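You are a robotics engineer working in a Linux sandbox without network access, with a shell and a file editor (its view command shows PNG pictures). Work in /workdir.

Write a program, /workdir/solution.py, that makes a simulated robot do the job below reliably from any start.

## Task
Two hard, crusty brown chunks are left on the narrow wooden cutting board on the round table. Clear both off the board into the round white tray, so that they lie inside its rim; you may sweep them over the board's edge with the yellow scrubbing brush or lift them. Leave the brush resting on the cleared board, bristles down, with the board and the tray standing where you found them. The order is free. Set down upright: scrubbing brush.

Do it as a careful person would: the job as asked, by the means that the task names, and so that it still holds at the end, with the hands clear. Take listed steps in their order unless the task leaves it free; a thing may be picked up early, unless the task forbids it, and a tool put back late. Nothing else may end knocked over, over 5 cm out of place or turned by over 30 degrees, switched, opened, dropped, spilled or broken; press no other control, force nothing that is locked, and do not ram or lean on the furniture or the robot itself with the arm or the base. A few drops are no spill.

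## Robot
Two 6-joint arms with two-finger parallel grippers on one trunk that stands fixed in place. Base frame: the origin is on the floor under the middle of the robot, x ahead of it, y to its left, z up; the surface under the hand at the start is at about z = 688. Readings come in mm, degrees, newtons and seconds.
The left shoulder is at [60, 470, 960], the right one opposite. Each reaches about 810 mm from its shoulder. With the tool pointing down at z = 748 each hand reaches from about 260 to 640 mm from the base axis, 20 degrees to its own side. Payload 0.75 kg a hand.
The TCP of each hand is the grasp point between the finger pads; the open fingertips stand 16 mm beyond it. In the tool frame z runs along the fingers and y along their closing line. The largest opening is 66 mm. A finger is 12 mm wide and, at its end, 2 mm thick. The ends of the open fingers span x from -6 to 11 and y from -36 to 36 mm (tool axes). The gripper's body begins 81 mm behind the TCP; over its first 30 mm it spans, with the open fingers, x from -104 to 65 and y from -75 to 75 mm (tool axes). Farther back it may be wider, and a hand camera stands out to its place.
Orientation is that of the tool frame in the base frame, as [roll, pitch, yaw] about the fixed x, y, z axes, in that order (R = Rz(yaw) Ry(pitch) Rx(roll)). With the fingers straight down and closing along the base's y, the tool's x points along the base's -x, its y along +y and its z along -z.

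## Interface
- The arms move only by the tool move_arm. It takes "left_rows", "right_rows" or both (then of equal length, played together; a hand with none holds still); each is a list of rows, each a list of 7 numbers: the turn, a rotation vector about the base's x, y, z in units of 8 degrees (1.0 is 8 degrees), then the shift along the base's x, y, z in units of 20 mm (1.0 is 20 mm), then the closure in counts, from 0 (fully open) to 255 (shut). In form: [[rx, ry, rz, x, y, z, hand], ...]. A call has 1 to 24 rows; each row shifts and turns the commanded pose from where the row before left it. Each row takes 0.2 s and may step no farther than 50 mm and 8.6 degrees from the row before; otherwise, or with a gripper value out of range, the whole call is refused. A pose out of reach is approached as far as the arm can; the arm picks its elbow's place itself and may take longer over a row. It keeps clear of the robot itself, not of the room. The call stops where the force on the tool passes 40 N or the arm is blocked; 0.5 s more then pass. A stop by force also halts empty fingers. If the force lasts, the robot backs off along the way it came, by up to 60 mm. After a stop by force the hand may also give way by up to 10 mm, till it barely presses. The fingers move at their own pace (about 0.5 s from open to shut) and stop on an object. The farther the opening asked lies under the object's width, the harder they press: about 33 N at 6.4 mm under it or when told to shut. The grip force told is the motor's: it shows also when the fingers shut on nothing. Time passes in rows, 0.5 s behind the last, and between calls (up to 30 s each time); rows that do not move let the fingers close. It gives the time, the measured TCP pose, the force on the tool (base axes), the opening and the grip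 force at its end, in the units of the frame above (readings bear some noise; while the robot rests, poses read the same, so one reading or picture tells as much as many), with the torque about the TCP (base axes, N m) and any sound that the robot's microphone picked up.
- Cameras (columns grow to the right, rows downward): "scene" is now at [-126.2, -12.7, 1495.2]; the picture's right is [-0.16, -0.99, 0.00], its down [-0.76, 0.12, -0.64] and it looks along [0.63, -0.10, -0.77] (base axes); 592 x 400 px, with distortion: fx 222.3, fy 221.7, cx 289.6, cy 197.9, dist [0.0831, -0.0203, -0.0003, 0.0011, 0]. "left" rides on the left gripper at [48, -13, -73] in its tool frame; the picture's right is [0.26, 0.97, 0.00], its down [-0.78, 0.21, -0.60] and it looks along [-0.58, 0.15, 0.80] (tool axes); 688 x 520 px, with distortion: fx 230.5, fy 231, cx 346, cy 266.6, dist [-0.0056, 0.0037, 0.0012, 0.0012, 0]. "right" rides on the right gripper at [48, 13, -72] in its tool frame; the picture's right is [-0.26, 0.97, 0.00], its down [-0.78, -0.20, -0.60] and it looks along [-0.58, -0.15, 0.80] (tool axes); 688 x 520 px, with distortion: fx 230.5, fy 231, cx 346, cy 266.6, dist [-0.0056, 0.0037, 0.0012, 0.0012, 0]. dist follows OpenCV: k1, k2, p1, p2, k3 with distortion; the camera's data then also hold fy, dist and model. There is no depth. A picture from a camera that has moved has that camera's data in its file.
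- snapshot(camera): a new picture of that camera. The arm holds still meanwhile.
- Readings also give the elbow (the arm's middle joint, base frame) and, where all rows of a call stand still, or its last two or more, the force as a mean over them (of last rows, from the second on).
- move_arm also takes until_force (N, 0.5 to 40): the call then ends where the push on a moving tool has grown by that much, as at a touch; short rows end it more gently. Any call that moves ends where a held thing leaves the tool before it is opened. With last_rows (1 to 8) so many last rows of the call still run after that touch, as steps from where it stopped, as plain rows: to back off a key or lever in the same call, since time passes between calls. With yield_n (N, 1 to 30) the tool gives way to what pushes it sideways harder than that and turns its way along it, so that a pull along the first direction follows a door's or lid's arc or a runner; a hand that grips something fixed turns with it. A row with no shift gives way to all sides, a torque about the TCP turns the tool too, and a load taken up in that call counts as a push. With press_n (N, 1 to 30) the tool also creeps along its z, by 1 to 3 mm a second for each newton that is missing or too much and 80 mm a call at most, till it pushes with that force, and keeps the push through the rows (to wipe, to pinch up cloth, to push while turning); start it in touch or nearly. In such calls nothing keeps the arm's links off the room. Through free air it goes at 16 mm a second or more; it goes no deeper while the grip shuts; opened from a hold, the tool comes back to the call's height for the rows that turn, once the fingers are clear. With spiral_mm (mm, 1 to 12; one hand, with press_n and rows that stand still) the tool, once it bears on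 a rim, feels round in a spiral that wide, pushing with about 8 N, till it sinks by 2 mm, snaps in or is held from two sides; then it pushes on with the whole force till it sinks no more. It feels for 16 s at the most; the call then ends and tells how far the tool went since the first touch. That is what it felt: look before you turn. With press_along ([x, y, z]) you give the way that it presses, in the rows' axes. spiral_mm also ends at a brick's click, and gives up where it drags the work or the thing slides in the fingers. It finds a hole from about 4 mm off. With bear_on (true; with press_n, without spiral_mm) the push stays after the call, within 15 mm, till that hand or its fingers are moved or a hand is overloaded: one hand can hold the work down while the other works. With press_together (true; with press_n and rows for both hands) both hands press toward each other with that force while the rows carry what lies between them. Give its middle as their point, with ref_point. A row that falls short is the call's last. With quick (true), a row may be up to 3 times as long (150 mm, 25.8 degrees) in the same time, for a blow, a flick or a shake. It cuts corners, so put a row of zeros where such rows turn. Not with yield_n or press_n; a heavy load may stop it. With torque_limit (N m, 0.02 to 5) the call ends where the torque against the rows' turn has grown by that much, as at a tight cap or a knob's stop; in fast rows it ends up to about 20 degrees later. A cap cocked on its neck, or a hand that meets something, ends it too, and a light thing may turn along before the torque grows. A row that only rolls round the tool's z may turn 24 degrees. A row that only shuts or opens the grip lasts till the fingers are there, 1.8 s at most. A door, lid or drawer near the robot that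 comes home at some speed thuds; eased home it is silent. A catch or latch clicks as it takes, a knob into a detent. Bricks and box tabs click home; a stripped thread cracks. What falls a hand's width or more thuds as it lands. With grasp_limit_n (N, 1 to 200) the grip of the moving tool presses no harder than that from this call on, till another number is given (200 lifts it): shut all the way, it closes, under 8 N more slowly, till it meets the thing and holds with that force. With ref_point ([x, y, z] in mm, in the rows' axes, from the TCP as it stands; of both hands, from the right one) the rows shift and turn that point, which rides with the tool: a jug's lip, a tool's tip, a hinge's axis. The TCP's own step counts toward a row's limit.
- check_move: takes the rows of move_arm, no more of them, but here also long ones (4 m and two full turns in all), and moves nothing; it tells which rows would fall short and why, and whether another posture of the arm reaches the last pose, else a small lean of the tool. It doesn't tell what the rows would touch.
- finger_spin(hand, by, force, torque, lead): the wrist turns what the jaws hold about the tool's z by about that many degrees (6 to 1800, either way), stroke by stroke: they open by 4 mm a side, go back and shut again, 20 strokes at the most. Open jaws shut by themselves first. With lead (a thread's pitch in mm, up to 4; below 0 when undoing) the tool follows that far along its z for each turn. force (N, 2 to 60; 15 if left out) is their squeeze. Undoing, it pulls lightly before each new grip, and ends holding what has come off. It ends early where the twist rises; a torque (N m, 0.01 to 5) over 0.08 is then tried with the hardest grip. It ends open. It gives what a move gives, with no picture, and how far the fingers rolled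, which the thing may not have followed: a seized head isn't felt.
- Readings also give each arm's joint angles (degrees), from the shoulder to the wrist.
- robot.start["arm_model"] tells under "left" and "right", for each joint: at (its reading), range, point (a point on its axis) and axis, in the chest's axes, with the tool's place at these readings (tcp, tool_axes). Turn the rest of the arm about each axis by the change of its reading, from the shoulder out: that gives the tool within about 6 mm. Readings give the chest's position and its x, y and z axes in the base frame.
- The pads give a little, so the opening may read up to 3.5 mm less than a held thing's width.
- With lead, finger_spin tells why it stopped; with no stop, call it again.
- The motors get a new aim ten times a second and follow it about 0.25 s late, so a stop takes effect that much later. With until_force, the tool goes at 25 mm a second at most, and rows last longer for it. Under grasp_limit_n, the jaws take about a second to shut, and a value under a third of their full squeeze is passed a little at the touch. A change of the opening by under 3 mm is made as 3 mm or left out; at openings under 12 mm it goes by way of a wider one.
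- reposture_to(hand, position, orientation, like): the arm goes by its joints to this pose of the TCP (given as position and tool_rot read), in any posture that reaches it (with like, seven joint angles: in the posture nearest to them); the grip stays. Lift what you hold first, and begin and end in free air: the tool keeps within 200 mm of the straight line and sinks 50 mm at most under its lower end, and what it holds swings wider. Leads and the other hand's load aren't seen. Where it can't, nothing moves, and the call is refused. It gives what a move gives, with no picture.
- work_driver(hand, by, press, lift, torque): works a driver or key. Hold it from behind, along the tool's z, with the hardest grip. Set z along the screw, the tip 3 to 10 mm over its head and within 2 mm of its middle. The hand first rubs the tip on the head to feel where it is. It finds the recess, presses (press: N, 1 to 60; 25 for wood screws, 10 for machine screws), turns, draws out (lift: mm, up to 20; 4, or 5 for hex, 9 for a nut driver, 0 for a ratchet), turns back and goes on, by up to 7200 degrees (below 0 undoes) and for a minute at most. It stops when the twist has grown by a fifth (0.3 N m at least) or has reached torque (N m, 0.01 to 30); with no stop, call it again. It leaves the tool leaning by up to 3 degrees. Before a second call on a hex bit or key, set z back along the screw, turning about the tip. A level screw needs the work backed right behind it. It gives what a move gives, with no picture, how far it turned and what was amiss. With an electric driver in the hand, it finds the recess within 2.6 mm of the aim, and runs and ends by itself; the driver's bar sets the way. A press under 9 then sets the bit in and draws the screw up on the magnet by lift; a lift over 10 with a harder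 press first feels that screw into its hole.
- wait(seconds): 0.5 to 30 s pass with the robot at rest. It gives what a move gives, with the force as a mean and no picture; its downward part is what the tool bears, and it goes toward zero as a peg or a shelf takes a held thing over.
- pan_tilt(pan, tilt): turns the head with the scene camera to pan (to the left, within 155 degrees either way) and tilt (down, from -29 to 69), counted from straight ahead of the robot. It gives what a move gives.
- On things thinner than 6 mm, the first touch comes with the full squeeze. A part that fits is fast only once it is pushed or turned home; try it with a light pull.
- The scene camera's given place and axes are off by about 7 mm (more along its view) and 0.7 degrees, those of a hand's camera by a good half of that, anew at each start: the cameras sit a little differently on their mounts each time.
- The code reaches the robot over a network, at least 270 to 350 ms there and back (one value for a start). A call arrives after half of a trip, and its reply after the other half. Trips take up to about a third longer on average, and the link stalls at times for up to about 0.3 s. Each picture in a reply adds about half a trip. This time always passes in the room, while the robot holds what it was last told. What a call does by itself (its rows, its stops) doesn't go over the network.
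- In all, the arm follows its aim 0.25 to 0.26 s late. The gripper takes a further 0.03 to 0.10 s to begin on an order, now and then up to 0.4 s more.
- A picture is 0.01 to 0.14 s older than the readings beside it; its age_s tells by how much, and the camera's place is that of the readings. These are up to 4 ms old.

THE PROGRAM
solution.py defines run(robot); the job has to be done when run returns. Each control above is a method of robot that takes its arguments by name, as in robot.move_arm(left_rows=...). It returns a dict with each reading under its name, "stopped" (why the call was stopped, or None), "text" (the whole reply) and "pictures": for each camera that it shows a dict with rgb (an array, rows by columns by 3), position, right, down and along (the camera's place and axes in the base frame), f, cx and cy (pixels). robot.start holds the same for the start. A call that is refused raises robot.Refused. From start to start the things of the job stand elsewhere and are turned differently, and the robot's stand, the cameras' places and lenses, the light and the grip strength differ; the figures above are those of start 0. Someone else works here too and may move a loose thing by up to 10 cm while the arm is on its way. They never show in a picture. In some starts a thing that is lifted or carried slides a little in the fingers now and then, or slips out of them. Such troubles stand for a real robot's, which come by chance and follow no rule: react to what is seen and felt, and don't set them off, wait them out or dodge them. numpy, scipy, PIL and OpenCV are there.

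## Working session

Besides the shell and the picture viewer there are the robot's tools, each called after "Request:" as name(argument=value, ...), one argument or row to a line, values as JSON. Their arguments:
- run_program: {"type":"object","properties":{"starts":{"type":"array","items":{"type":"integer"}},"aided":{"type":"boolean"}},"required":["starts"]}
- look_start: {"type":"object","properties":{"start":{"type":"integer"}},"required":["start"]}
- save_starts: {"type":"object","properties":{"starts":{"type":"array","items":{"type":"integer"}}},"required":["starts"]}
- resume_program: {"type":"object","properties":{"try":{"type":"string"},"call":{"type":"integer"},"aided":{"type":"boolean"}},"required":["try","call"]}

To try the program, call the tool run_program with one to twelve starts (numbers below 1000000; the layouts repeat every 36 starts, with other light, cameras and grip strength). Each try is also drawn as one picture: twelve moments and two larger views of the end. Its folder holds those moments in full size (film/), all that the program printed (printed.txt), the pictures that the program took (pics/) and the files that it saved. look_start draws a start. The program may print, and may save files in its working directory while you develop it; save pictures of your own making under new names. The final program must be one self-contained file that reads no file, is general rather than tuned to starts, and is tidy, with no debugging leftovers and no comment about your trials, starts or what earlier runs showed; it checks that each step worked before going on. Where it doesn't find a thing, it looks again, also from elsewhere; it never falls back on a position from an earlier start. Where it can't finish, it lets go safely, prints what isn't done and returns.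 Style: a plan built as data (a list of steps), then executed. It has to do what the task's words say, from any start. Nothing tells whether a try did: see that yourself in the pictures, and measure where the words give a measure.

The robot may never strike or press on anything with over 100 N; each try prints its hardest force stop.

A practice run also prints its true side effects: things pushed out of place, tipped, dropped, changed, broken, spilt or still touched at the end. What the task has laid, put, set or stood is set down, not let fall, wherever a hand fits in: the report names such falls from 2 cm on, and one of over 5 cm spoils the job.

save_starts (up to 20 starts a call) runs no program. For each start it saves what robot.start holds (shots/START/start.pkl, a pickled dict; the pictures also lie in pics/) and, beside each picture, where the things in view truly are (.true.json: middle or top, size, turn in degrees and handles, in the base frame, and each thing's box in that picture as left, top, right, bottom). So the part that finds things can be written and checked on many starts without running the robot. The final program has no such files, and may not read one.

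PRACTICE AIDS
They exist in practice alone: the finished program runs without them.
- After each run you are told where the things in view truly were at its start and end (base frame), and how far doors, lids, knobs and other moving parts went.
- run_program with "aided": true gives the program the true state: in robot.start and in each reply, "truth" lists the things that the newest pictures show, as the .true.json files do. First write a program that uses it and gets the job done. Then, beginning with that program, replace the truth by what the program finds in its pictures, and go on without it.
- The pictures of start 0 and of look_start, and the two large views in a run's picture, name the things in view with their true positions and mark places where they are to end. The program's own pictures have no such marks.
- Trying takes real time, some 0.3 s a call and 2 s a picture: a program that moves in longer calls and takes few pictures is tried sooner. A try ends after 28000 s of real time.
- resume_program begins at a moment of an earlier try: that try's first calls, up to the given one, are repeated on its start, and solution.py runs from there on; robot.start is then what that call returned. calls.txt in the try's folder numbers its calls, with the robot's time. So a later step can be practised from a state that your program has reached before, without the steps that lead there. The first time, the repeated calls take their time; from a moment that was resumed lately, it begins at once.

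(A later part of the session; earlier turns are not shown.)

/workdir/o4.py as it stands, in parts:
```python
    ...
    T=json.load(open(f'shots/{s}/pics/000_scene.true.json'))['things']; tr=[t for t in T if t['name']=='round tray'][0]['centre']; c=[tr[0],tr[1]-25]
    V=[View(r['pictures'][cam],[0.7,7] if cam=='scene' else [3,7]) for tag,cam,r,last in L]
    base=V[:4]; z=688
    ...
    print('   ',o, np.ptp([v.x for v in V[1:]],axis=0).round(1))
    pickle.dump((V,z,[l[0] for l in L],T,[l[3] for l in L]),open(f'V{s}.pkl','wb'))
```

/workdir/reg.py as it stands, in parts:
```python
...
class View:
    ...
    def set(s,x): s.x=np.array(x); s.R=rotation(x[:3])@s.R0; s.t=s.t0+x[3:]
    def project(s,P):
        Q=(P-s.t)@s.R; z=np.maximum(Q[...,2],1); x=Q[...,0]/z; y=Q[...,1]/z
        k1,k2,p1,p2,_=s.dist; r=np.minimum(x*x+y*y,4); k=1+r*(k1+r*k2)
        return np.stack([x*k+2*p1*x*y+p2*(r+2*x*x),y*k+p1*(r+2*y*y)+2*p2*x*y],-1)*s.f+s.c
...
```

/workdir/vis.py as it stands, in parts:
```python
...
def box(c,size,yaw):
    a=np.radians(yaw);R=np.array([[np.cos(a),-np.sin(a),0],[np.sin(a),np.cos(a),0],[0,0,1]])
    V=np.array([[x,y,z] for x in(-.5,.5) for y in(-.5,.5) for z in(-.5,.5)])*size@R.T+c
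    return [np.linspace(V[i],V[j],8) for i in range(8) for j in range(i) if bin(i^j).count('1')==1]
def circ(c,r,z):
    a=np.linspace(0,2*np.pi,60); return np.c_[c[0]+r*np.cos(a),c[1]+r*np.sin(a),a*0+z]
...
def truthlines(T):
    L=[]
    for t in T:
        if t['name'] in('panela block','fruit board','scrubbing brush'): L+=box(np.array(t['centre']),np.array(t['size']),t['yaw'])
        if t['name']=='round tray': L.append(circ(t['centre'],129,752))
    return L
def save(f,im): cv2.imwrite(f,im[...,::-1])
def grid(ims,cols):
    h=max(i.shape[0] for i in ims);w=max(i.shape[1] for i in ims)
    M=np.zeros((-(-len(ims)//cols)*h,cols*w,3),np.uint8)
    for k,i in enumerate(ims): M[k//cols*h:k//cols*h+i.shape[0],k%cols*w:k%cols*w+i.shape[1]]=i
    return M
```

View /workdir/v/a.png

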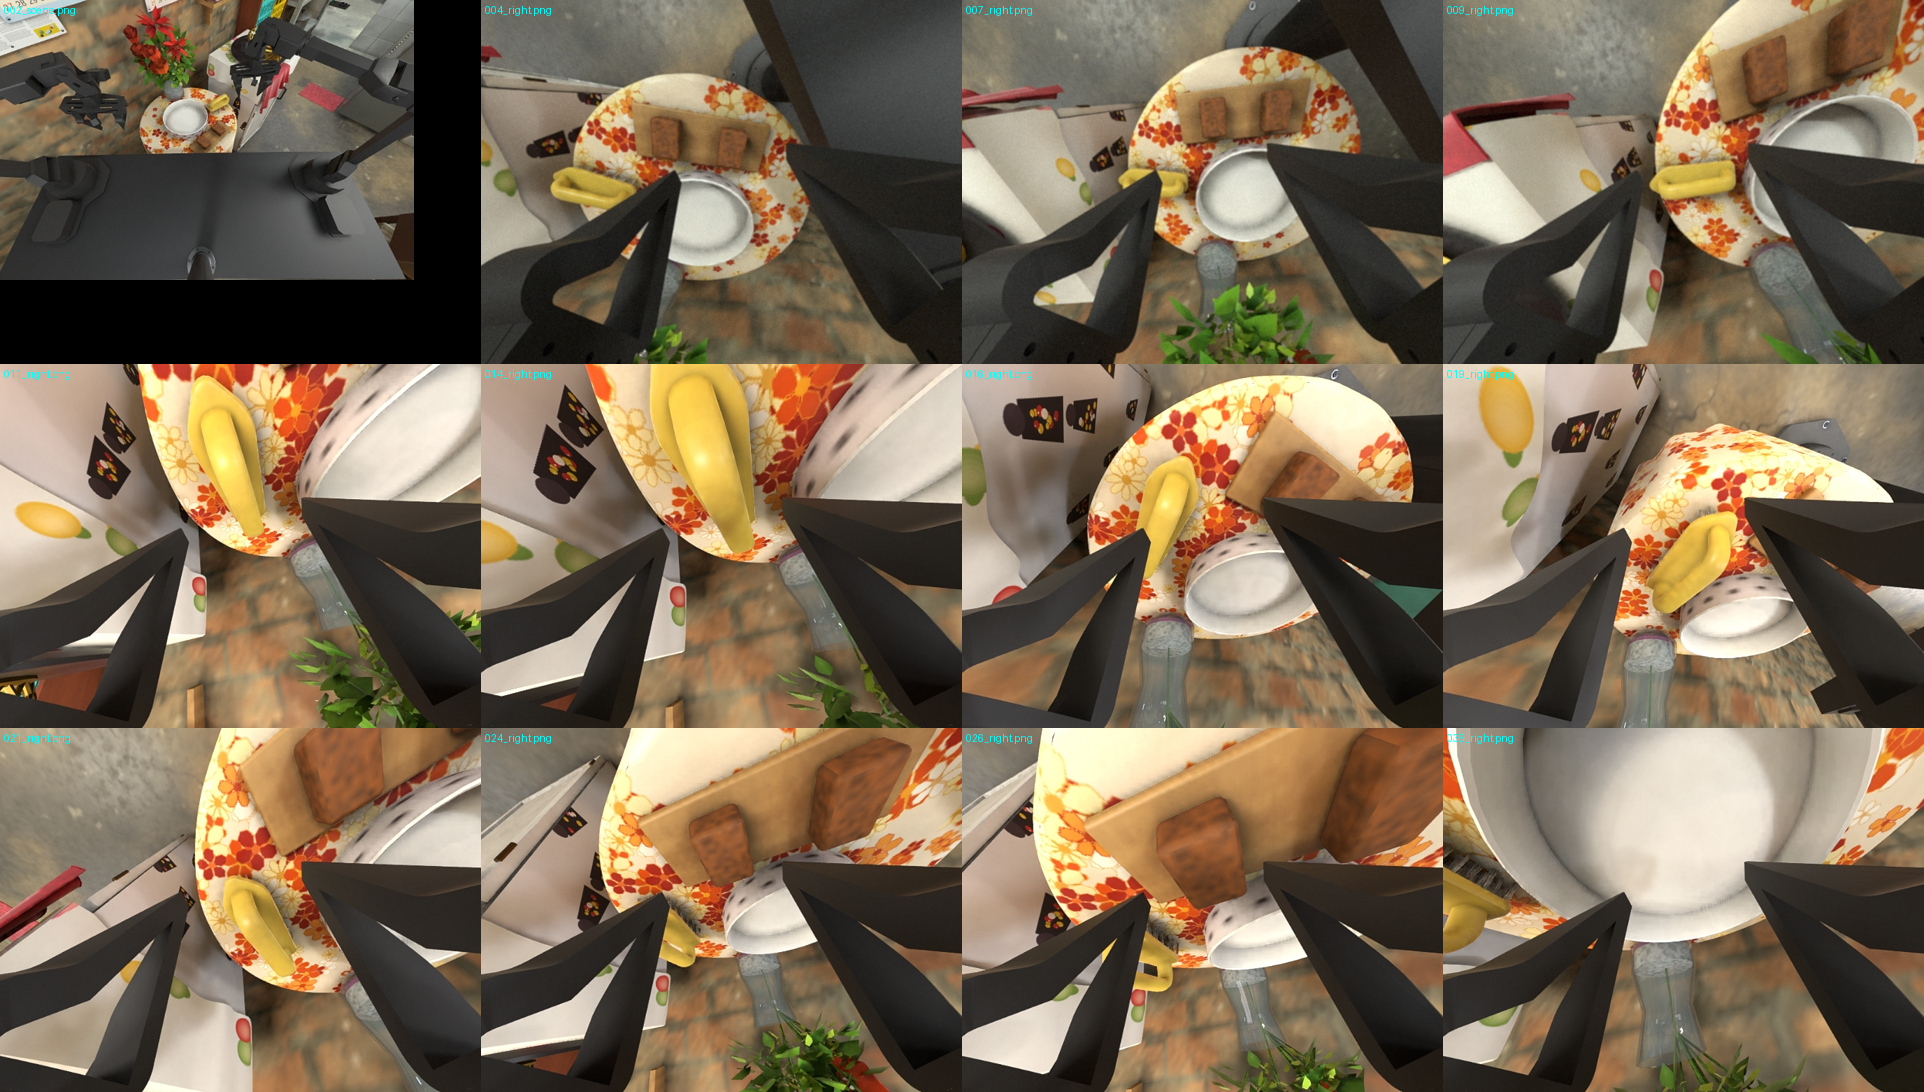

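```bash
cd /workdir; cat > o5.py <<'E'
from reg import *
import vis
def hullmask(v,P,er):
    m=np.zeros(v.rgb.shape[:2],np.uint8)
    Q=(P-v.t)@v.R
    if Q[:,2].min()<10: return m>0
    cv2.fillConvexPoly(m,cv2.convexHull(v.project(P).astype(np.int32)),1)
    k=np.ones((abs(er)*2+1,)*2,np.uint8)
    return (cv2.erode(m,k) if er>0 else cv2.dilate(m,k))>0
data={k:[] for k in('block','board','brush','cloth','tray')}
for s in [2,6,10,14,17,19,23,25]:
    V,z,tags,T,_=pickle.load(open(f'V{s}.pkl','rb')); dz=np.array([0,0,z-699])
    g=lambda n:[t for t in T if t['name']==n]
    B=lambda t,f=(1,1,1):np.vstack(vis.box(np.array(t['centre'])+dz,np.array(t['size'])*f,t['yaw']))
    tr=g('round tray')[0]['centre']; W=[]
    for v,tag in zip(V,tags):
        if tag not in('sv','k110','k45','br110','br45'): continue
        rgb=cv2.GaussianBlur(v.rgb,(0,0),1).astype(np.float32)+3
        mt=hullmask(v,vis.circ(tr,90,z+52),2)&(rgb[...,1]>90)
        if tag=='sv' and mt.sum()>500:
            w=np.median(rgb[mt],0); W.append(w.round())
        L=np.log(rgb/w); F=np.dstack([L[...,0]-L[...,1],L[...,1]-L[...,2],L[...,1]])
        fin=cv2.dilate(((F[...,2]<-.9)&(F[...,0]<.25)).astype(np.uint8),np.ones((9,9)))>0
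        mb=np.any([hullmask(v,B(t,(.75,.7,.8)),1) for t in g('panela block')],0)
        mb2=np.any([hullmask(v,B(t,(1.3,1.4,1.1)),-1) for t in g('panela block')],0)
        mo=hullmask(v,B(g('fruit board')[0],(.9,.7,.1)),1)&~mb2
        br=dict(g('scrubbing brush')[0]); br['centre']=np.array(br['centre'])+[0,0,10]
        mr=hullmask(v,B(br,(.6,.35,.3)),1)
        mc=hullmask(v,vis.circ([tr[0]+3,tr[1]-25],270,z),1)&~mb2&~hullmask(v,B(g('fruit board')[0],(1.1,1.2,1)),-1)&~hullmask(v,B(g('scrubbing brush')[0],(1.1,1.2,1)),-1)&~hullmask(v,np.vstack([vis.circ(tr,140,z+52),vis.circ(tr,140,z)]),-1)
        for k,m in zip(data,(mb,mo,mr,mc,mt)):
            x=F[m&~fin]
            if len(x): data[k].append(x[np.random.randint(len(x),size=min(len(x),3000))])
    print(s,W)
ims=[]
for k in data:
    x=np.vstack(data[k]); print(k,np.percentile(x,[1,10,50,90,99],axis=0).T.round(2).tolist())
pickle.dump(data,open('coldata.pkl','wb'))
for (i,j,ri,rj) in[(0,1,(-.2,1.8),(-.2,1.8)),(0,2,(-.2,1.8),(-2.2,.5)),(1,2,(-.2,1.8),(-2.2,.5))]:
    im=np.zeros((600,600,3))
    for k,col in zip(data,[(1,0,0),(0,1,0),(1,1,0),(.2,.3,1),(1,1,1)]):
        x=np.vstack(data[k]); H=np.histogram2d(x[:,j],x[:,i],200,[rj,ri])[0]/len(x)*3e4
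        im+=cv2.resize(np.log1p(H)/4,(600,600),interpolation=cv2.INTER_NEAREST)[...,None]*col
    im=(im.clip(0,1)*255).astype(np.uint8)
    for a in np.arange(-2,2,.2):
        cv2.putText(im,f'{a:.1f}',(int((a-ri[0])/(ri[1]-ri[0])*600),590),0,.4,(255,255,255)); cv2.putText(im,f'{a:.1f}',(0,int((a-rj[0])/(rj[1]-rj[0])*600)),0,.4,(255,255,255))
    ims.append(im)
vis.save('v/a.png',vis.grid(ims,3))
E
python3 o5.py
```

```text
2 [array([216., 217., 203.], dtype=float32), array([223., 223., 208.], dtype=float32), array([201., 202., 189.], dtype=float32)]
6 [array([256., 247., 228.], dtype=float32), array([248., 238., 221.], dtype=float32), array([231., 221., 206.], dtype=float32)]
10 [array([257., 257., 257.], dtype=float32), array([257., 257., 252.], dtype=float32), array([256., 253., 239.], dtype=float32)]
14 [array([240., 236., 217.], dtype=float32), array([248., 242., 223.], dtype=float32), array([227., 222., 206.], dtype=float32)]
17 [array([235., 215., 197.], dtype=float32), array([237., 216., 197.], dtype=float32), array([211., 191., 175.], dtype=float32)]
19 [array([202., 193., 181.], dtype=float32), array([180., 172., 161.], dtype=float32), array([158., 152., 144.], dtype=float32)]
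23 [array([240., 232., 212.], dtype=float32), array([257., 255., 233.], dtype=float32), array([241., 233., 213.], dtype=float32)]
25 [array([234., 235., 227.], dtype=float32), array([218., 219., 211.], dtype=float32), array([194., 195., 189.], dtype=float32)]
block [[0.31, 0.41, 0.44, 0.49, 0.63], [0.34, 0.39, 0.45, 0.55, 0.82], [-1.9, -1.29, -0.96, -0.81, -0.67]]
board [[0.22, 0.24, 0.28, 0.31, 0.35], [0.35, 0.39, 0.44, 0.48, 0.53], [-1.22, -0.82, -0.59, -0.41, -0.26]]
brush [[-0.03, 0.04, 0.15, 0.18, 0.23], [0.01, 0.59, 0.78, 0.88, 0.96], [-0.67, -0.45, -0.13, 0.09, 0.19]]
cloth [[-0.06, -0.01, 0.09, 0.84, 1.23], [-0.0, 0.09, 0.2, 0.74, 1.01], [-1.66, -0.96, -0.13, 0.1, 0.27]]
tray [[-0.04, -0.01, 0.0, 0.01, 0.03], [-0.06, -0.01, 0.0, 0.01, 0.05], [-0.41, -0.17, 0.01, 0.14, 0.26]]
```

View /workdir/v/a.png

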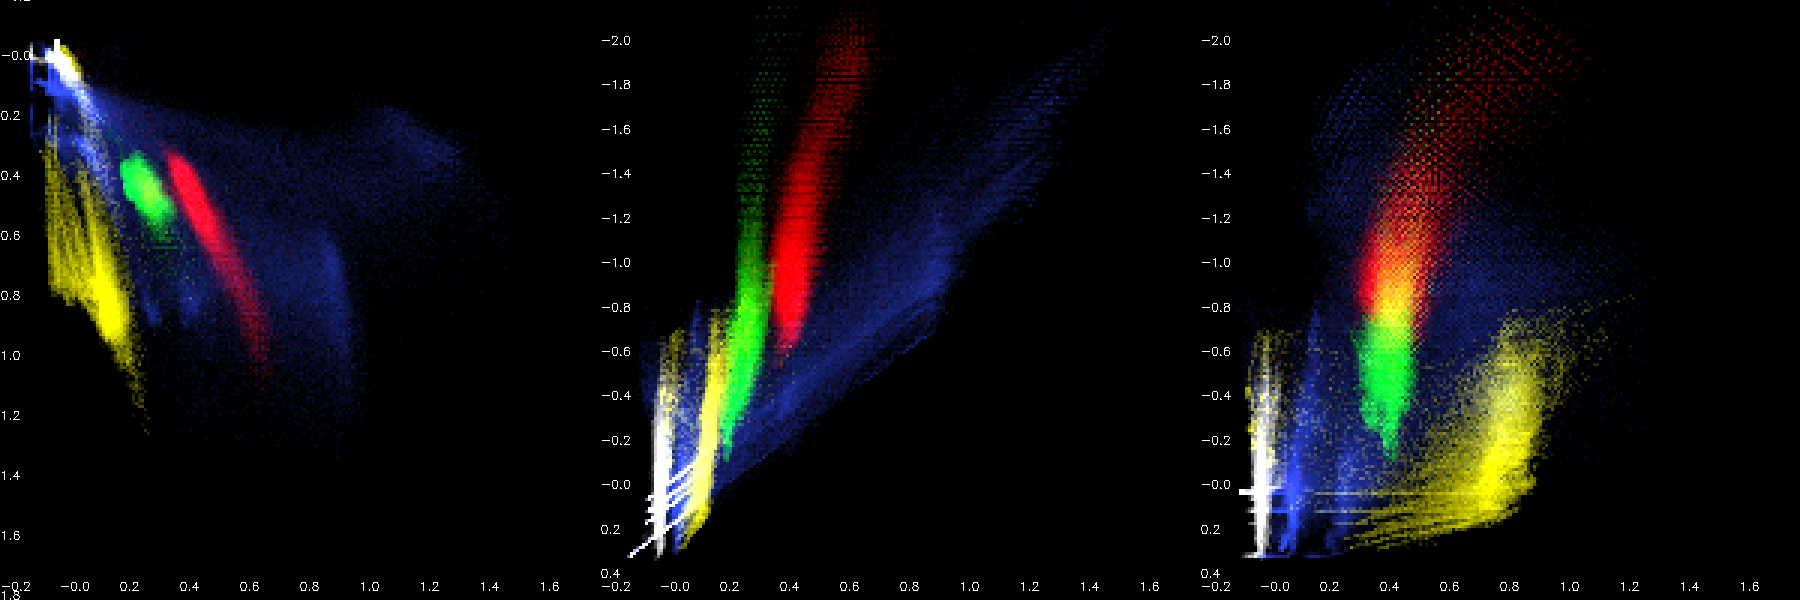

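```bash
cd /workdir; cat > o6.py <<'E'
from reg import *
import vis
ims=[]
Rm=np.array([[-0.26,0.97,0],[-0.78,-0.20,-0.60],[-0.58,-0.15,0.80]]).T
for s in [6,14,25]:
    V,z,tags,T,last=pickle.load(open(f'V{s}.pkl','rb'))
    v=V[1]; Rt=Rotation.from_euler('xyz',last[1]['right_tool_rot'],degrees=True).as_matrix(); p=np.array(last[1]['right_position'])
    print((Rt.T@(v.t0-p)).round(2),(Rt.T@v.R0).round(4).T.tolist())
    v.set(np.zeros(6))
    mx=np.max([x.rgb for x in V[1:]],0)
    im=cv2.resize(mx[170:320,220:500],None,fx=3.5,fy=3.5,interpolation=cv2.INTER_CUBIC)
    im=(255*(im/255.)**.6).astype(np.uint8)
    for y in(-33,33):
        for x in(-6,0,6):
            q=v.project(p+Rt@[x,y,16]); cv2.drawMarker(im,tuple(((q-[220,170]+.5)*3.5).astype(int)),(255,0,0),cv2.MARKER_CROSS,9)
            if s==6: print(x,y,q.round(1))
    ims.append(im)
    if s==25:
        mx=np.max([x.rgb for x in V[1:4]],0); ims.append(cv2.resize(mx,None,fx=1,fy=1))
vis.save('v/a.png',vis.grid(ims,2))
E
python3 o6.py
```

```text
[ 48.08  12.22 -73.22] [[-0.2514, 0.9679, -0.0019], [-0.7746, -0.2024, -0.5992], [-0.5804, -0.1492, 0.8006]]
-6 -33 [282.3 261.5]
0 -33 [276.9 251.2]
6 -33 [271.2 240.3]
-6 33 [423.5 230.1]
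0 33 [422.7 217.6]
6 33 [421.8 204.2]
[ 47.51  13.64 -73.03] [[-0.2513, 0.9679, 0.0014], [-0.7772, -0.2009, -0.5963], [-0.5769, -0.1509, 0.8028]]
[ 48.    13.38 -72.66] [[-0.2561, 0.9667, 0.0006], [-0.7751, -0.205, -0.5977], [-0.5776, -0.1535, 0.8017]]
```

View /workdir/v/a.png

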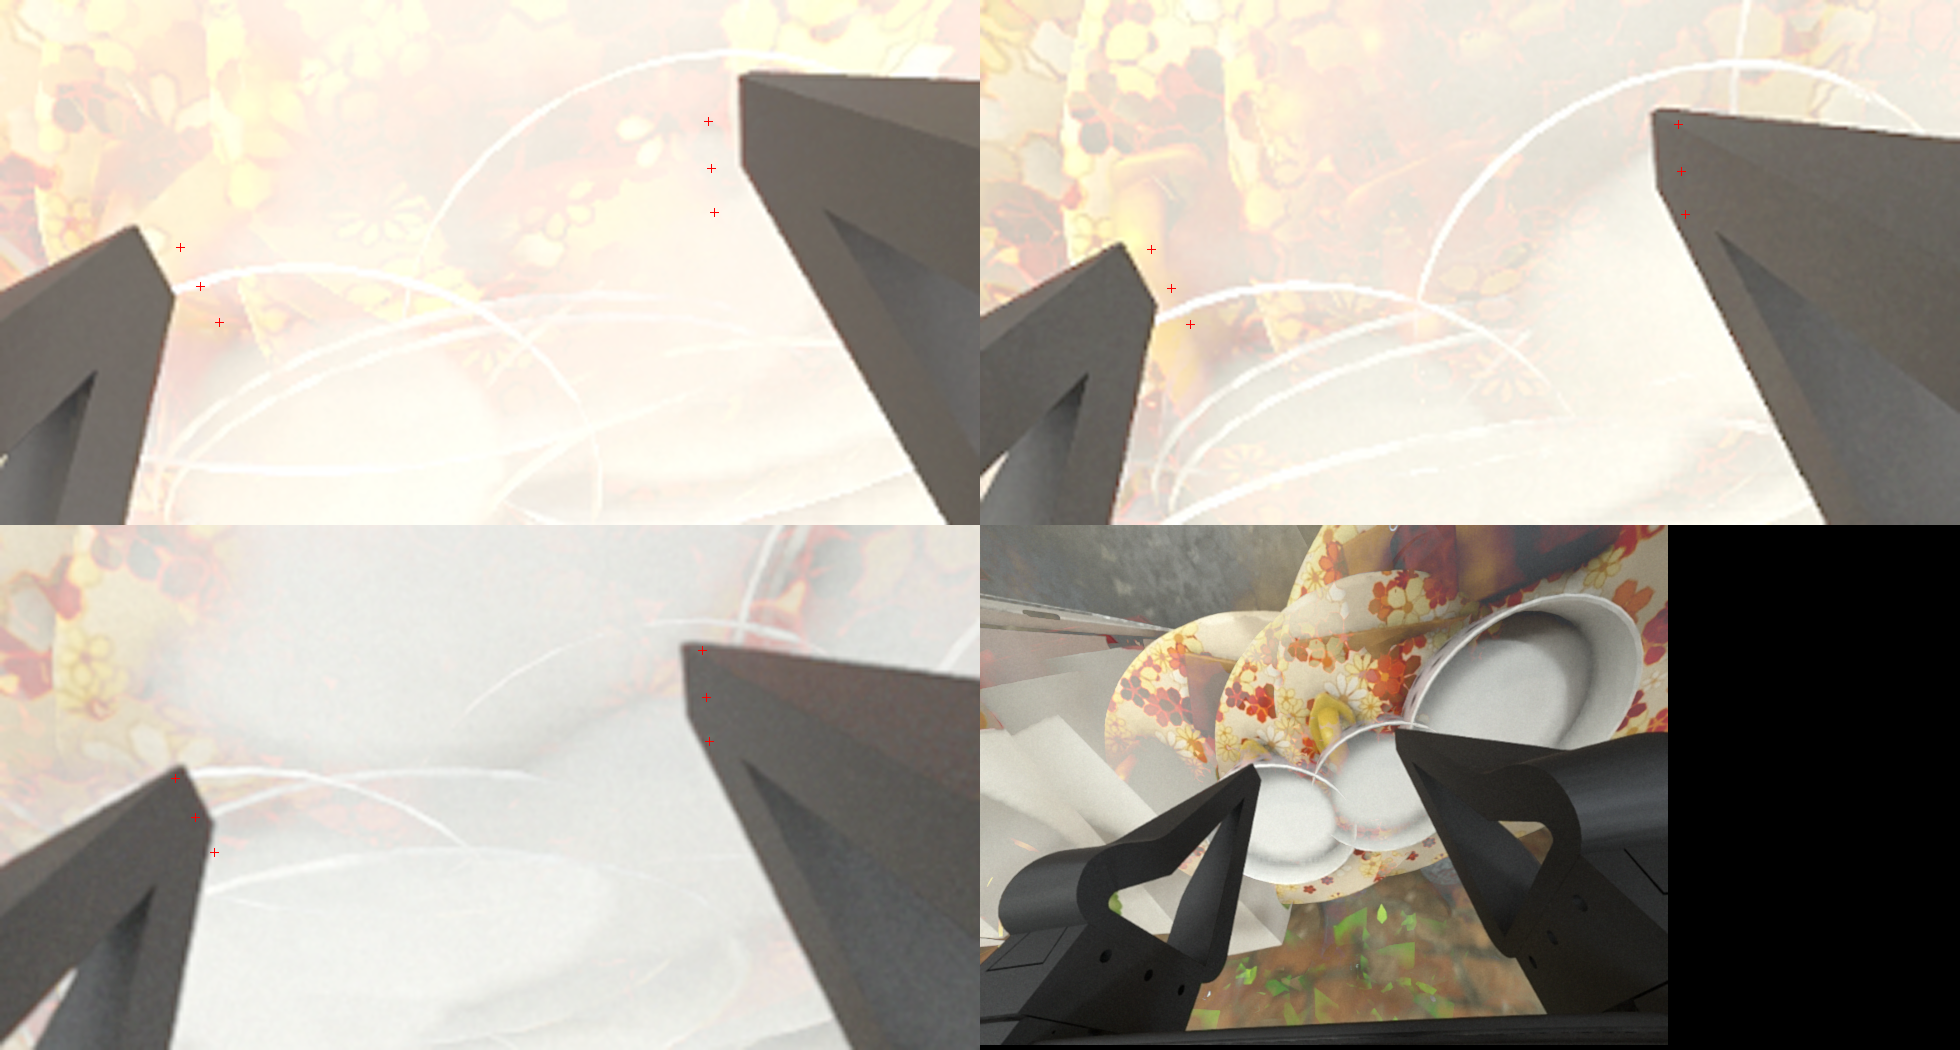

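```bash
cd /workdir; cat > p1.py <<'E'
import itertools
from dataclasses import dataclass, replace

import cv2
import numpy as np
from scipy.optimize import least_squares
from scipy.spatial.transform import Rotation

UP = np.array([0.0, 0.0, 1.0])


def turn(vector):
    """Rotation matrix of a rotation vector in degrees."""
    return cv2.Rodrigues(np.radians(np.asarray(vector, float)))[0]


def turn_vector(matrix):
    return Rotation.from_matrix(matrix).as_rotvec(degrees=True)


def way(angle):
    """Level unit vector at a compass angle."""
    return turn(angle * UP)[:, 0]


def bearing(vector):
    return np.degrees(np.arctan2(vector[1], vector[0]))


def level(vector):
    return np.asarray(vector, float) * [1, 1, 0]


def wrap(angle, period=360.0):
    return (angle + period / 2) % period - period / 2


def ramp(value, start, end):
    return np.clip((value - start) / (end - start), 0, 1)


@dataclass(frozen=True)
class Pose:
    p: np.ndarray
    R: np.ndarray

    def __matmul__(self, other):
        return Pose(self.p + self.R @ other.p, self.R @ other.R)

    def inverse(self):
        return Pose(-self.R.T @ self.p, self.R.T)

    def place(self, points):
        return points @ self.R.T + self.p

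    def shifted(self, shift):
        return Pose(self.p + shift, self.R)

    def changed(self, step):
        """Turned about its own origin by step[:3] and shifted by step[3:]."""
        return Pose(self.p + step[3:6], turn(step[:3]) @ self.R)

    def step_to(self, other):
        return np.r_[turn_vector(other.R @ self.R.T), other.p - self.p]

    @property
    def yaw(self):
        return bearing(self.R[:, 0])

    @property
    def tilt(self):
        return np.degrees(np.arccos(np.clip(self.R[2, 2], -1, 1)))


class View:
    """A picture, the pose of its camera, and how much each pixel looks like each thing."""

    def __init__(self, picture):
        self.rgb = picture["rgb"]
        self.focal = np.array([picture["f"], picture["fy"]])
        self.middle = np.array([picture["cx"], picture["cy"]])
        self.dist = np.array(picture["dist"], float)
        axes = np.array([picture["right"], picture["down"], picture["along"]]).T
        self.pose = Pose(np.array(picture["position"], float), Rotation.from_matrix(axes).as_matrix())
        self.smooth = cv2.GaussianBlur(self.rgb.astype(np.float32), (0, 0), 0.8) + 3
        self.ink = np.log(self.smooth[..., 1:] + 17)
        self.hidden = np.zeros(self.rgb.shape[:2], bool)
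        self.cues = {}

    def classify(self, white):
        """Colour cues from 0 to 1 (NaN where hidden); white is the tray's colour in this camera."""
        red, green, blue = cv2.split(np.log(self.smooth / white).astype(np.float32))
        redness, yellowness = red - green, green - blue
        hue = redness - 0.42 * yellowness
        cues = {
            "chunk": ramp(hue, 0.14, 0.20) * ramp(hue, 0.42, 0.33) * ramp(yellowness, 0.2, 0.3) * ramp(green, -0.4, -0.6),
            "board": ramp(hue, 0.0, 0.05) * ramp(hue, 0.20, 0.14) * ramp(yellowness, 0.24, 0.34) * ramp(green, -0.05, -0.25),
            "brush": ramp(hue, -0.02, -0.09) * ramp(yellowness, 0.45, 0.62),
            "tray": ramp(abs(redness), 0.16, 0.10) * ramp(yellowness, 0.10, 0.05) * ramp(green, -1.2, -0.9),
            "flower": ramp(hue, 0.35, 0.45) * ramp(green, -2.2, -1.9),
            "cloth": ramp(red - blue, 0.0, 0.06) * ramp(red, -1.2, -1.0),
        }
        self.cues = {name: np.where(self.hidden, np.float32("nan"), cue) for name, cue in cues.items()}

    def depth(self, points):
        return (points - self.pose.p) @ self.pose.R[:, 2]

    def project(self, points):
        local = (points - self.pose.p) @ self.pose.R
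        depth = np.maximum(local[..., 2], 1e-3)
        x, y = np.clip(local[..., 0] / depth, -9, 9), np.clip(local[..., 1] / depth, -9, 9)
        k1, k2, p1, p2, _ = self.dist
        r2 = np.minimum(x * x + y * y, 4.0)
        gain = 1 + r2 * (k1 + r2 * k2)
        bent = [x * gain + 2 * p1 * x * y + p2 * (r2 + 2 * x * x), y * gain + p1 * (r2 + 2 * y * y) + 2 * p2 * x * y]
        return np.stack(bent, -1) * self.focal + self.middle

    def sample(self, image, points, outside=np.nan):
        return sample(image, self.project(points), outside)


def sample(image, pixels, outside=np.nan):
    pixels = pixels.astype(np.float32)
    return cv2.remap(image, pixels[..., 0], pixels[..., 1], cv2.INTER_LINEAR, borderValue=(outside,) * 4)


def level_grid(middle, half, step):
    offsets = np.arange(-half, half + step / 2, step)
    x, y = np.meshgrid(offsets, offsets)
    return np.dstack([x, y, 0 * x]) + middle


def softened(errors, scale):
    """Residuals whose squares sum to a Cauchy cost."""
    size = np.linalg.norm(errors, axis=1, keepdims=True) + 1e-9
    return (errors / size * np.sqrt(np.log1p((size / scale) ** 2))).ravel()


# ---- Placing the cameras by the pattern of the tablecloth

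def match_cloth(first, second, middle, step, reach, half=10):
    """Patches of cloth seen in both views: rays of the first, pixels of the second."""
    grid = level_grid(middle, 340, step)
    one, two = (cv2.GaussianBlur(view.sample(view.ink, grid, 0), (0, 0), 0.8) for view in (first, second))
    cloth, flower = (np.nan_to_num(first.sample(first.cues[name], grid)) for name in ("cloth", "flower"))
    usable = (cv2.blur(cloth, (2 * half + 1,) * 2) > 0.9) & (cv2.blur(flower, (4 * half,) * 2) > 0.03)
    span = int(reach / step)
    edge = half + span
    mask = np.pad(usable[edge:-edge, edge:-edge], edge).astype(np.uint8)
    corners = cv2.goodFeaturesToTrack(one[..., 1].copy(), 400, 0.01, 0.8 * half, mask=mask, blockSize=9)
    here, there = [], []
    for u, v in [] if corners is None else corners[:, 0].astype(int):
        patch = one[v - half:v + half + 1, u - half:u + half + 1]
        fit = cv2.matchTemplate(two[v - edge:v + edge + 1, u - edge:u + edge + 1], patch, cv2.TM_CCOEFF_NORMED)
        _, best, _, (i, j) = cv2.minMaxLoc(fit)
        if best > 0.8 and 0 < min(i, j) and max(i, j) < 2 * span:
            shift = [i - span + summit(*fit[j, i - 1:i + 2]), j - span + summit(*fit[j - 1:j + 2, i]), 0]
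            here.append(grid[v, u])
            there.append(grid[v, u] + step * np.array(shift))
    rays = (np.reshape(here, (-1, 3)) - first.pose.p) @ first.pose.R
    return first, second, rays, second.project(np.reshape(there, (-1, 3)))


def summit(before, at, after):
    """Where the parabola through three even samples peaks."""
    return (before - after) / (2 * (before + after - 2 * at) - 1e-9)


def align_views(doubts, pairs, middle, height_doubt, passes):
    """Move the views in doubts (view: degrees, mm) till each pair agrees on the cloth.

    Returns the cloth's height and the number of patches that agree.
    """
    views = list(doubts)
    guesses = [view.pose for view in views]
    spread = np.r_[np.repeat([doubts[view] for view in views], 3), height_doubt]

    def errors(x):
        steps = x * spread
        for i, view in enumerate(views):
            view.pose = guesses[i].changed(steps[6 * i:6 * i + 6])
        found = []
        for first, second, rays, pixels in matches:
            rays = rays @ first.pose.R.T
            points = first.pose.p + rays * (middle[2] + steps[-1] - first.pose.p[2]) / rays[:, 2:]
            found.append(second.project(points) - pixels)
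        return np.vstack(found)

    x = np.zeros(len(spread))
    for step, reach, scales in passes:
        plane = middle + x[-1] * height_doubt * UP
        matches = [match_cloth(first, second, plane, step, reach) for first, second in pairs]
        for scale in scales:
            x = least_squares(lambda x: np.r_[softened(errors(x), scale), x], x, max_nfev=25).x
        agreeing = int(np.sum(np.linalg.norm(errors(x), axis=1) < 1.2))
    return middle[2] + x[-1] * height_doubt, agreeing


# ---- Fitting shapes to the pictures

def outline(view, parts, pose):
    """Points on the outline of a shape made of convex parts: in its own frame, as pixels, and outward normals."""
    if min(view.depth(pose.place(part)).min() for part in parts) < 10:
        return np.zeros((0, 3)), np.zeros((0, 2)), np.zeros((0, 2))
    flats = [view.project(pose.place(part)).astype(np.float32) for part in parts]
    hulls = [cv2.convexHull(flat, returnPoints=False)[:, 0] for flat in flats]
    points, pixels, normals = [], [], []
    for k, (part, flat, hull) in enumerate(zip(parts, flats, hulls)):
        others = [flats[m][hulls[m]] for m in range(len(parts)) if m != k]
        along = np.roll(flat[hull], -1, axis=0) - flat[hull]
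        lengths = np.linalg.norm(along, axis=1) + 1e-6
        ends = np.cumsum(lengths)
        marks = np.arange(1.0, ends[-1], max(4.0, ends[-1] / 150))
        side = np.searchsorted(ends, marks)
        left = ((ends[side] - marks) / lengths[side])[:, None]
        on_edge = left * part[hull[side]] + (1 - left) * part[np.roll(hull, -1)[side]]
        seen = view.project(pose.place(on_edge))
        free = [all(cv2.pointPolygonTest(other, tuple(pixel), True) < 0.5 for other in others) for pixel in seen]
        points.append(on_edge[free])
        pixels.append(seen[free])
        normals.append((along[side, ::-1] * [1, -1] / lengths[side, None])[free])
    return np.vstack(points), np.vstack(pixels), np.vstack(normals)


def find_edges(view, cue, parts, pose, reach):
    """Where the cue ends, within reach (pixels) across the outline. Also counts the outline points in sight."""
    points, pixels, normals = outline(view, parts, pose)
    if not len(points):
        return view, points, normals, pixels, 0
    width = 3 if reach < 8 else 5
    offsets = np.arange(-reach - width, reach + width) + 0.5
    profile = sample(view.cues[cue], pixels[:, None] + normals[:, None] * offsets[:, None])
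    means = np.lib.stride_tricks.sliding_window_view(profile, width, axis=1).mean(axis=2)
    drop = means[:, :-width] - means[:, width:]
    in_sight = np.isfinite(drop[:, reach])
    drop = np.nan_to_num(drop)
    best = 1 + np.argmax((drop * (1 - 0.3 * np.linspace(-1, 1, 2 * reach + 1) ** 2))[:, 1:-1], axis=1)
    rows = np.arange(len(best))
    offset = best - reach + np.clip(summit(*(drop[rows, best + k] for k in (-1, 0, 1))), -0.5, 0.5)
    good = in_sight & (drop[rows, best] > 0.4)
    return view, points[good], normals[good], (pixels + normals * offset[:, None])[good], int(in_sight.sum())


def fit_shape(views, cue, parts, guess, doubt, reaches=(14, 8, 4, 4)):
    """Fit a shape to its outlines. doubt: how far each of three turns, three shifts and the scale may be off.

    Returns the pose, the scale and the share of the outline that the pictures bear out.
    """
    doubt = np.array(doubt, float)

    def state(x):
        return guess.changed(x * doubt), 1 + x[6] * doubt[6]

    def errors(x):
        pose, scale = state(x)
        return np.concatenate([np.sum((view.project(pose.place(points * scale / size)) - found) * normals, axis=1)
                               for view, points, normals, found, _ in edges])

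    x = np.zeros(7)
    for reach in reaches:
        pose, size = state(x)
        edges = [find_edges(view, cue, [part * size for part in parts], pose, reach) for view in views]
        x = least_squares(lambda x: np.r_[softened(errors(x)[:, None], reach / 3), x], x, max_nfev=12).x
    return *state(x), np.sum(abs(errors(x)) < 2.5) / max(30, sum(edge[-1] for edge in edges))


def rounded_box(size, radius):
    signs = np.array(list(itertools.product((-1, 1), repeat=3)))
    inner = np.array(size) / 2 - radius
    return np.vstack([signs * (inner + radius * axis) for axis in np.eye(3)])


def circle(radius, height):
    return np.array([radius * way(angle) + height * UP for angle in range(0, 360, 10)])
E
cat > o7.py <<'E'
from p1 import *
import pickle,vis,glob,os
# finger shape: joint fit over starts
data=[]
for s in [0,2,6,10,14,17,19,23,25]:
    L=pickle.load(open(f'runs/00{4 if s else 3}_start{s}/log.pkl','rb')); L=[l for l in L if l[1]=='right']
    v=View(L[0][2]['pictures']['right']); r=L[0][3]
    tool=Pose(np.array(r['right_position']),Rotation.from_euler('xyz',r['right_tool_rot'],degrees=True).as_matrix())
    v.pose=tool.inverse()@v.pose
    mx=np.max([View(l[2]['pictures']['right']).smooth.max(2) for l in L],0)
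    v.cues={'f':ramp(mx,160,90)}; data.append(v)
for f in sorted(glob.glob('shots/*/start.pkl')):
    r=pickle.load(open(f,'rb')); v=View(r['pictures']['right'])
    tool=Pose(np.array(r['right_position']),Rotation.from_euler('xyz',r['right_tool_rot'],degrees=True).as_matrix())
    v.pose=tool.inverse()@v.pose; d=np.median(v.smooth.max(2)[260:300,480:520]); v.cues={'f':ramp(v.smooth.max(2),d*1.9+12,d*1.2+4)}; data.append(v)
def fingers(q):
    x0,x1,x2,x3,y2=q
    return [np.array([[x,s*y,16.] for x in(x0,x1) for y in(33,35)]+[[x,s*y,-14.] for x in(x2,x3) for y in(33,y2)]) for s in(-1,1)]
q=np.array([-3,7,-12,16,45.]); I=Pose(np.zeros(3),np.eye(3))
P=[I]*len(data)
for it in range(5):
    out=[fit_shape([v],'f',fingers(q),I,[.4,.4,.4,9,9,9,0],(35,25,14,8,4,4)) for v in data]; P=[o[0] for o in out]
    good=[i for i,o in enumerate(out) if o[2]>0.5 or it<2]
    print(q.round(2),np.round([o[2] for o in out[:12]],2),len(good),np.mean([P[i].p for i in good],0).round(1),np.std([P[i].p for i in good],0).round(1))
    F0=fingers(q); E=[]
    for i in good[:9]:
        v=data[i]
        for k in(0,1):
            _,pts,n,f,_=find_edges(v,'f',[F0[k]],P[i],6 if it else 12)
            z=(16-pts[:,2])/30; 
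            lo=np.array([q[0]+(q[2]-q[0])*z,33+0*z]).T; hi=np.array([q[1]+(q[3]-q[1])*z,35+(q[4]-35)*z]).T
            E.append((i,k,z,(np.c_[pts[:,0],abs(pts[:,1])]-lo)/(hi-lo),n,f))
    def res(x):
        q=x[:5];o=[]
        for i,k,z,ab,n,f in E:
            lo=np.array([q[0]+(q[2]-q[0])*z,33+0*z]).T; hi=np.array([q[1]+(q[3]-q[1])*z,35+(q[4]-35)*z]).T; xy=lo+ab*(hi-lo)
            pts=np.c_[xy[:,0],xy[:,1]*(2*k-1),16-30*z]; j=good.index(i)
            o.append(np.sum((data[i].project(P[i].changed(np.r_[0,0,0,x[5+3*j:8+3*j]]).place(pts))-f)*n,1))
        return np.r_[softened(np.concatenate(o)[:,None],1),(x[5:].reshape(-1,3)[:,0].mean()+np.mean([P[i].p[0] for i in good]))*10,x[5:]/10]
    q=least_squares(res,np.r_[q,np.zeros(27)]).x[:5]
print(np.array([p.p for p in P[:9]]).round(1).tolist())
ims=[]
for v,p in list(zip(data,P))[:6]:
    im=cv2.cvtColor((v.cues['f']*200).astype(np.uint8),cv2.COLOR_GRAY2RGB)
    for x in outline(v,fingers(q),p)[1]: cv2.circle(im,tuple(x.round().astype(int)),1,(255,0,0),-1)
    ims.append(im[150:400,150:600])
vis.save('v/a.png',vis.grid(ims,3))
E
python3 o7.py
```

```text
[ -3.   7. -12.  16.  45.] [0.47 0.47 0.47 0.46 0.48 0.47 0.47 0.48 0.47 0.5  0.47 0.42] 44 [ 2.3 -0.4 -6.6] [3.1 3.  4.3]
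[-0.81  8.34 -5.99 15.11 47.43] [0.63 0.64 0.62 0.64 0.63 0.62 0.63 0.63 0.63 0.62 0.57 0.52] 44 [-0.2 -0.3 -1.3] [3.1 2.9 4.1]
[-1.02  8.41 -6.46 15.35 45.83] [0.64 0.64 0.63 0.62 0.64 0.62 0.62 0.64 0.64 0.63 0.57 0.52] 44 [-0.  -0.3 -1.6] [3.1 2.9 4.1]
[-0.97  8.5  -6.56 15.5  45.21] [0.63 0.64 0.63 0.62 0.63 0.63 0.62 0.64 0.63 0.63 0.57 0.52] 44 [ 0.  -0.3 -1.7] [3.1 2.9 4.1]
[-0.96  8.52 -6.54 15.53 44.95] [0.63 0.64 0.63 0.62 0.63 0.63 0.63 0.65 0.62 0.63 0.57 0.53] 44 [ 0.  -0.3 -1.6] [3.1 2.9 4.1]
[[-3.5, 1.9, 4.6], [-2.5, 4.2, -4.8], [5.5, 1.6, -9.3], [4.8, -0.1, -6.1], [-0.8, -2.3, 0.0], [-2.0, 2.2, 3.0], [0.4, -0.5, -0.8], [3.5, 2.8, -10.3], [-4.0, -0.8, 5.9]]
```

View /workdir/v/a.png

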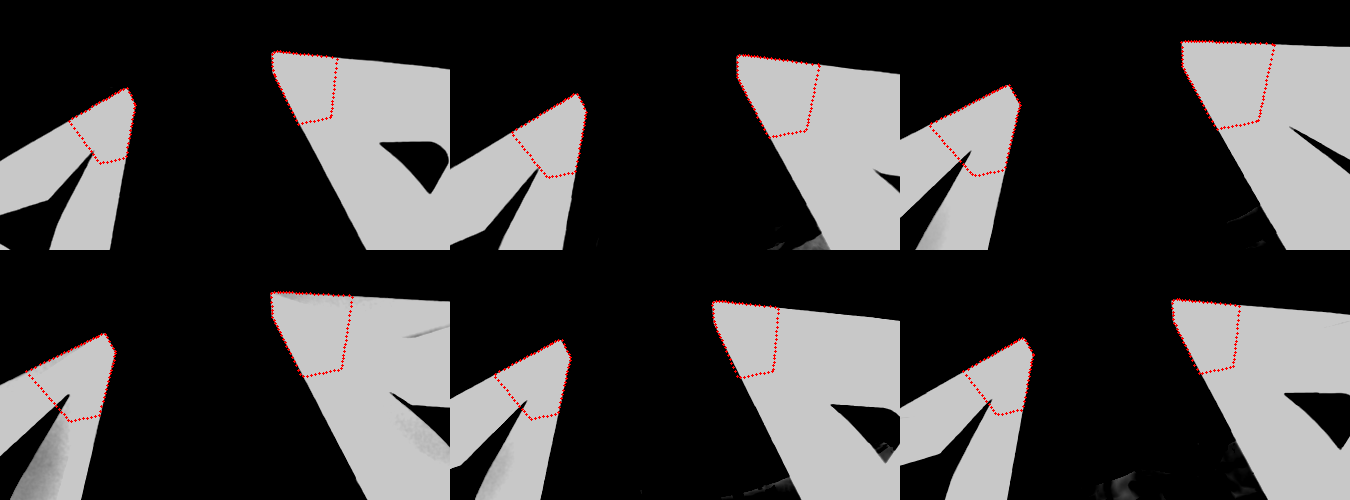

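```bash
cd /workdir; cat > o8.py <<'E'
from p1 import *
import pickle,vis,json,time
def fingers(back=30):
    k=back/30
    return [np.array([[x,s*y,16.] for x in(-1,8.5) for y in(33,35)]+[[x,s*y,16-back] for x in(-1-5.5*k,8.5+7*k) for y in(33,35+10*k)]) for s in(-1,1)]
I=Pose(np.zeros(3),np.eye(3))
BOARD=[rounded_box([260,100,13],1.5)]; CHUNK=[rounded_box([70,50,35],4)]; TRAY=[np.vstack([circle(129,52),circle(120,2)])]
OUT={}
for s in [2,6,10,14,17,19,23,25]:
    L=pickle.load(open(f'runs/004_start{s}/log.pkl','rb'))
    T=json.load(open(f'shots/{s}/pics/000_scene.true.json'))['things']; g=lambda n:[t for t in T if t['name']==n]
    tr=np.array(g('round tray')[0]['centre']); mid=np.array([tr[0],tr[1]-25,688])
    V=[View(r['pictures'][c]) for tag,c,r,last in L]
    tools=[Pose(np.array(r['right_position']),Rotation.from_euler('xyz',r['right_tool_rot'],degrees=True).as_matrix()) for *_,r in L]
    f=View(L[1][2]['pictures']['right']); f.pose=tools[1].inverse()@f.pose
    mx=np.max([v.smooth.max(2) for v in V[1:4]],0); d=np.median(mx[260:300,480:520]); f.cues={'f':ramp(mx,d*1.9+12,d*1.2+4)}
    sh,_,q=fit_shape([f],'f',fingers(),I,[.4,.4,.4,9,9,9,0],(35,25,14,8,4,4)); mount=sh.inverse()@f.pose
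    f.pose=mount; hid=np.zeros(mx.shape,np.uint8)
    for p in fingers(75): cv2.fillConvexPoly(hid,cv2.convexHull(f.project(p).astype(np.int32)),1)
    hid=cv2.dilate(hid,np.ones((7,7)))>0
    def white(v):
        px=v.sample(v.smooth,level_grid(np.r_[tr[:2],740],80,4)).reshape(-1,3); px=px[px.max(1)>100]; top=np.median(px[:,1])
        ok=px[px.max(1)<250]; ok=ok if len(ok)>30 else px
        return np.median(ok/ok[:,1:2],0)*top
    w=[white(V[0]),white(V[2])]
    for i,v in enumerate(V):
        if i: v.pose=tools[i]@mount; v.hidden=hid
        v.classify(w[i>0])
    R=[v.pose for v in V]; t=time.time()
    z,n=align_views({V[0]:(.7,7),**{v:(3,6) for v in V[1:4]}},[(a,b) for i,a in enumerate(V[:4]) for b in V[:i]],mid,30,[(2.5,55,(12,4,2)),(1.5,12,(2,1)),(1,4,(.7,))]); mid[2]=z
    t=time.time()-t
    P=lambda t:Pose(np.array(t['centre'])+[0,0,z-699],turn(t['yaw']*UP))
    b,sc,qb=fit_shape(V[1:4],'board',BOARD,P(g('fruit board')[0]),[0,0,10,20,20,0,.05],(20,14,8,4,4))
    print(s,'fing',sh.p.round(1),round(q,2),'z',round(z,1),n,round(t,1),'board',(b.p-P(g('fruit board')[0]).p).round(1),round(b.yaw,1),round(sc,3),round(qb,2),end=' ')
    ks=[fit_shape(V[1:4],'chunk',CHUNK,P(t).shifted(b.p-P(g('fruit board')[0]).p),[0,0,10,20,20,10,.05]) for t in g('panela block')]
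    ty=fit_shape(V[1:4],'tray',TRAY,Pose(np.r_[tr[:2],z],np.eye(3)),[0,0,0,20,20,0,.05],(20,14,8,4,4))
    print('dist',round(np.linalg.norm(ks[0][0].p-ks[1][0].p)/120.2,3),[(round(k[0].p[2]-z,1),round(k[1],2),round(k[2],2)) for k in ks],'tray',round(np.linalg.norm((ty[0].p-b.p)[:2])/195.4,3),round(ty[1],3),round(ty[2],2))
    ns=[align_views({v:(4,8)},[(v,r) for r in V[1:4]],mid,0,[(2,40,(15,5,2)),(1,5,(2,1))])[1] for v in V[4:]]
    print('    ',ns,np.ptp([(a@mount.inverse()).step_to(v.pose@mount.inverse()) for a,v in zip(R[1:],V[1:])],axis=0).round(1),np.mean([(a@mount.inverse()).step_to(v.pose@mount.inverse()) for a,v in zip(R[1:],V[1:])],axis=0).round(1))
    OUT[s]=(V,z,b,sc,T,[l[0] for l in L],ns)
pickle.dump(OUT,open('all.pkl','wb'))
E
python3 o8.py 2>&1 | sed 's/np.float64//g'
```

```text
2 fing [-2.4  4.3 -5.6] 0.64 z 704.9 840 3.1 board [-5.9  6.2  0. ] -44.8 0.972 0.88 dist 0.996 [((29.4), (0.98), (0.98)), ((28.9), (0.99), (0.95))] tray 0.973 1.015 0.84
     [281, 191, 339, 286, 146, 207, 165, 241, 68] [ 4.7  7.6  1.9 20.8  8.5 23.7] [-2.8  1.5  4.4 -3.4 -2.   0.3]
6 fing [ 5.5  1.6 -9.4] 0.63 z 695.8 813 2.7 board [-1.5 -3.   0. ] -43.9 0.983 0.88 dist 1.002 [((29.0), (1.0), (0.97)), ((29.2), (1.0), (0.97))] tray 0.984 1.018 0.77
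     [221, 142, 390, 192, 374, 338, 210, 203, 125, 220, 29] [1.2 2.3 2.7 8.1 8.7 5.8] [ 2.   1.1 -2.9  0.1 -1.9 -1.6]
10 fing [ 4.8 -0.  -5.9] 0.62 z 703.0 639 2.3 board [ 2.4 -6.6  0. ] -44.7 0.973 0.82 dist 0.994 [((28.6), (0.98), (0.98)), ((29.0), (1.0), (0.95))] tray 0.97 1.02 0.83
     [130, 90, 244, 120, 248, 242, 159, 202, 109, 192, 6] [2.5 1.9 1.4 5.6 3.7 3.4] [-0.1 -1.2 -2.5  1.  -1.8  1.9]
14 fing [-0.6 -2.2 -1. ] 0.63 z 694.3 700 2.7 board [-1.1 -3.1  0. ] -44.0 0.996 0.88 dist 1.018 [((29.4), (1.0), (0.97)), ((29.6), (1.02), (0.96))] tray 0.997 1.036 0.81
     [244, 153, 350, 177, 285, 376, 249, 220, 151, 222, 55] [2.4 1.2 0.8 7.9 5.9 6.8] [ 0.4  1.5 -3.5  1.  -4.9 -2.1]
17 fing [-1.8  2.3  2.5] 0.64 z 694.1 1016 2.8 board [-3.   3.7  0. ] -44.5 0.987 0.89 dist 1.011 [((28.9), (1.0), (0.99)), ((28.8), (1.01), (0.94))] tray 0.988 1.028 0.85
     [146, 99, 334, 336, 203, 245, 153, 224, 63] [2.8 2.5 4.  7.5 5.5 6. ] [ 1.3  1.9  0.3 -2.1 -0.1 -1.7]
19 fing [ 0.7 -0.1 -3.2] 0.63 z 699.7 855 4.3 board [-1.1  0.7  0. ] -44.9 0.972 0.86 dist 0.991 [((29.2), (0.98), (0.96)), ((28.3), (0.99), (0.95))] tray 0.974 1.012 0.83
     [134, 106, 346, 330, 200, 224, 145, 218, 28] [1.2 1.8 2.  3.2 3.3 4.9] [ 0.9  0.4  0.4 -1.5  1.   1. ]
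23 fing [  3.6   2.9 -10.7] 0.64 z 702.7 714 3.1 board [-0.9 -3.4  0. ] -45.0 0.972 0.88 dist 0.994 [((28.7), (0.98), (0.97)), ((28.5), (0.99), (0.97))] tray 0.968 1.018 0.87
     [143, 109, 311, 295, 185, 216, 85, 225, 0] [2.8 2.3 2.8 6.9 4.4 3.6] [-1.9 -1.4  1.7 -0.8 -0.2  0.5]
25 fing [-3.6 -0.6  3.7] 0.63 z 703.7 804 2.4 board [-1.4 -1.9  0. ] -44.5 0.965 0.88 dist 0.988 [((28.7), (0.97), (0.97)), ((28.0), (0.99), (0.95))] tray 0.964 1.003 0.82
     [189, 147, 378, 155, 351, 352, 213, 124, 140, 198, 140] [2.1 2.2 0.8 3.8 3.8 2.9] [-0.2 -1.2  4.5 -3.3  1.4  2.1]
```

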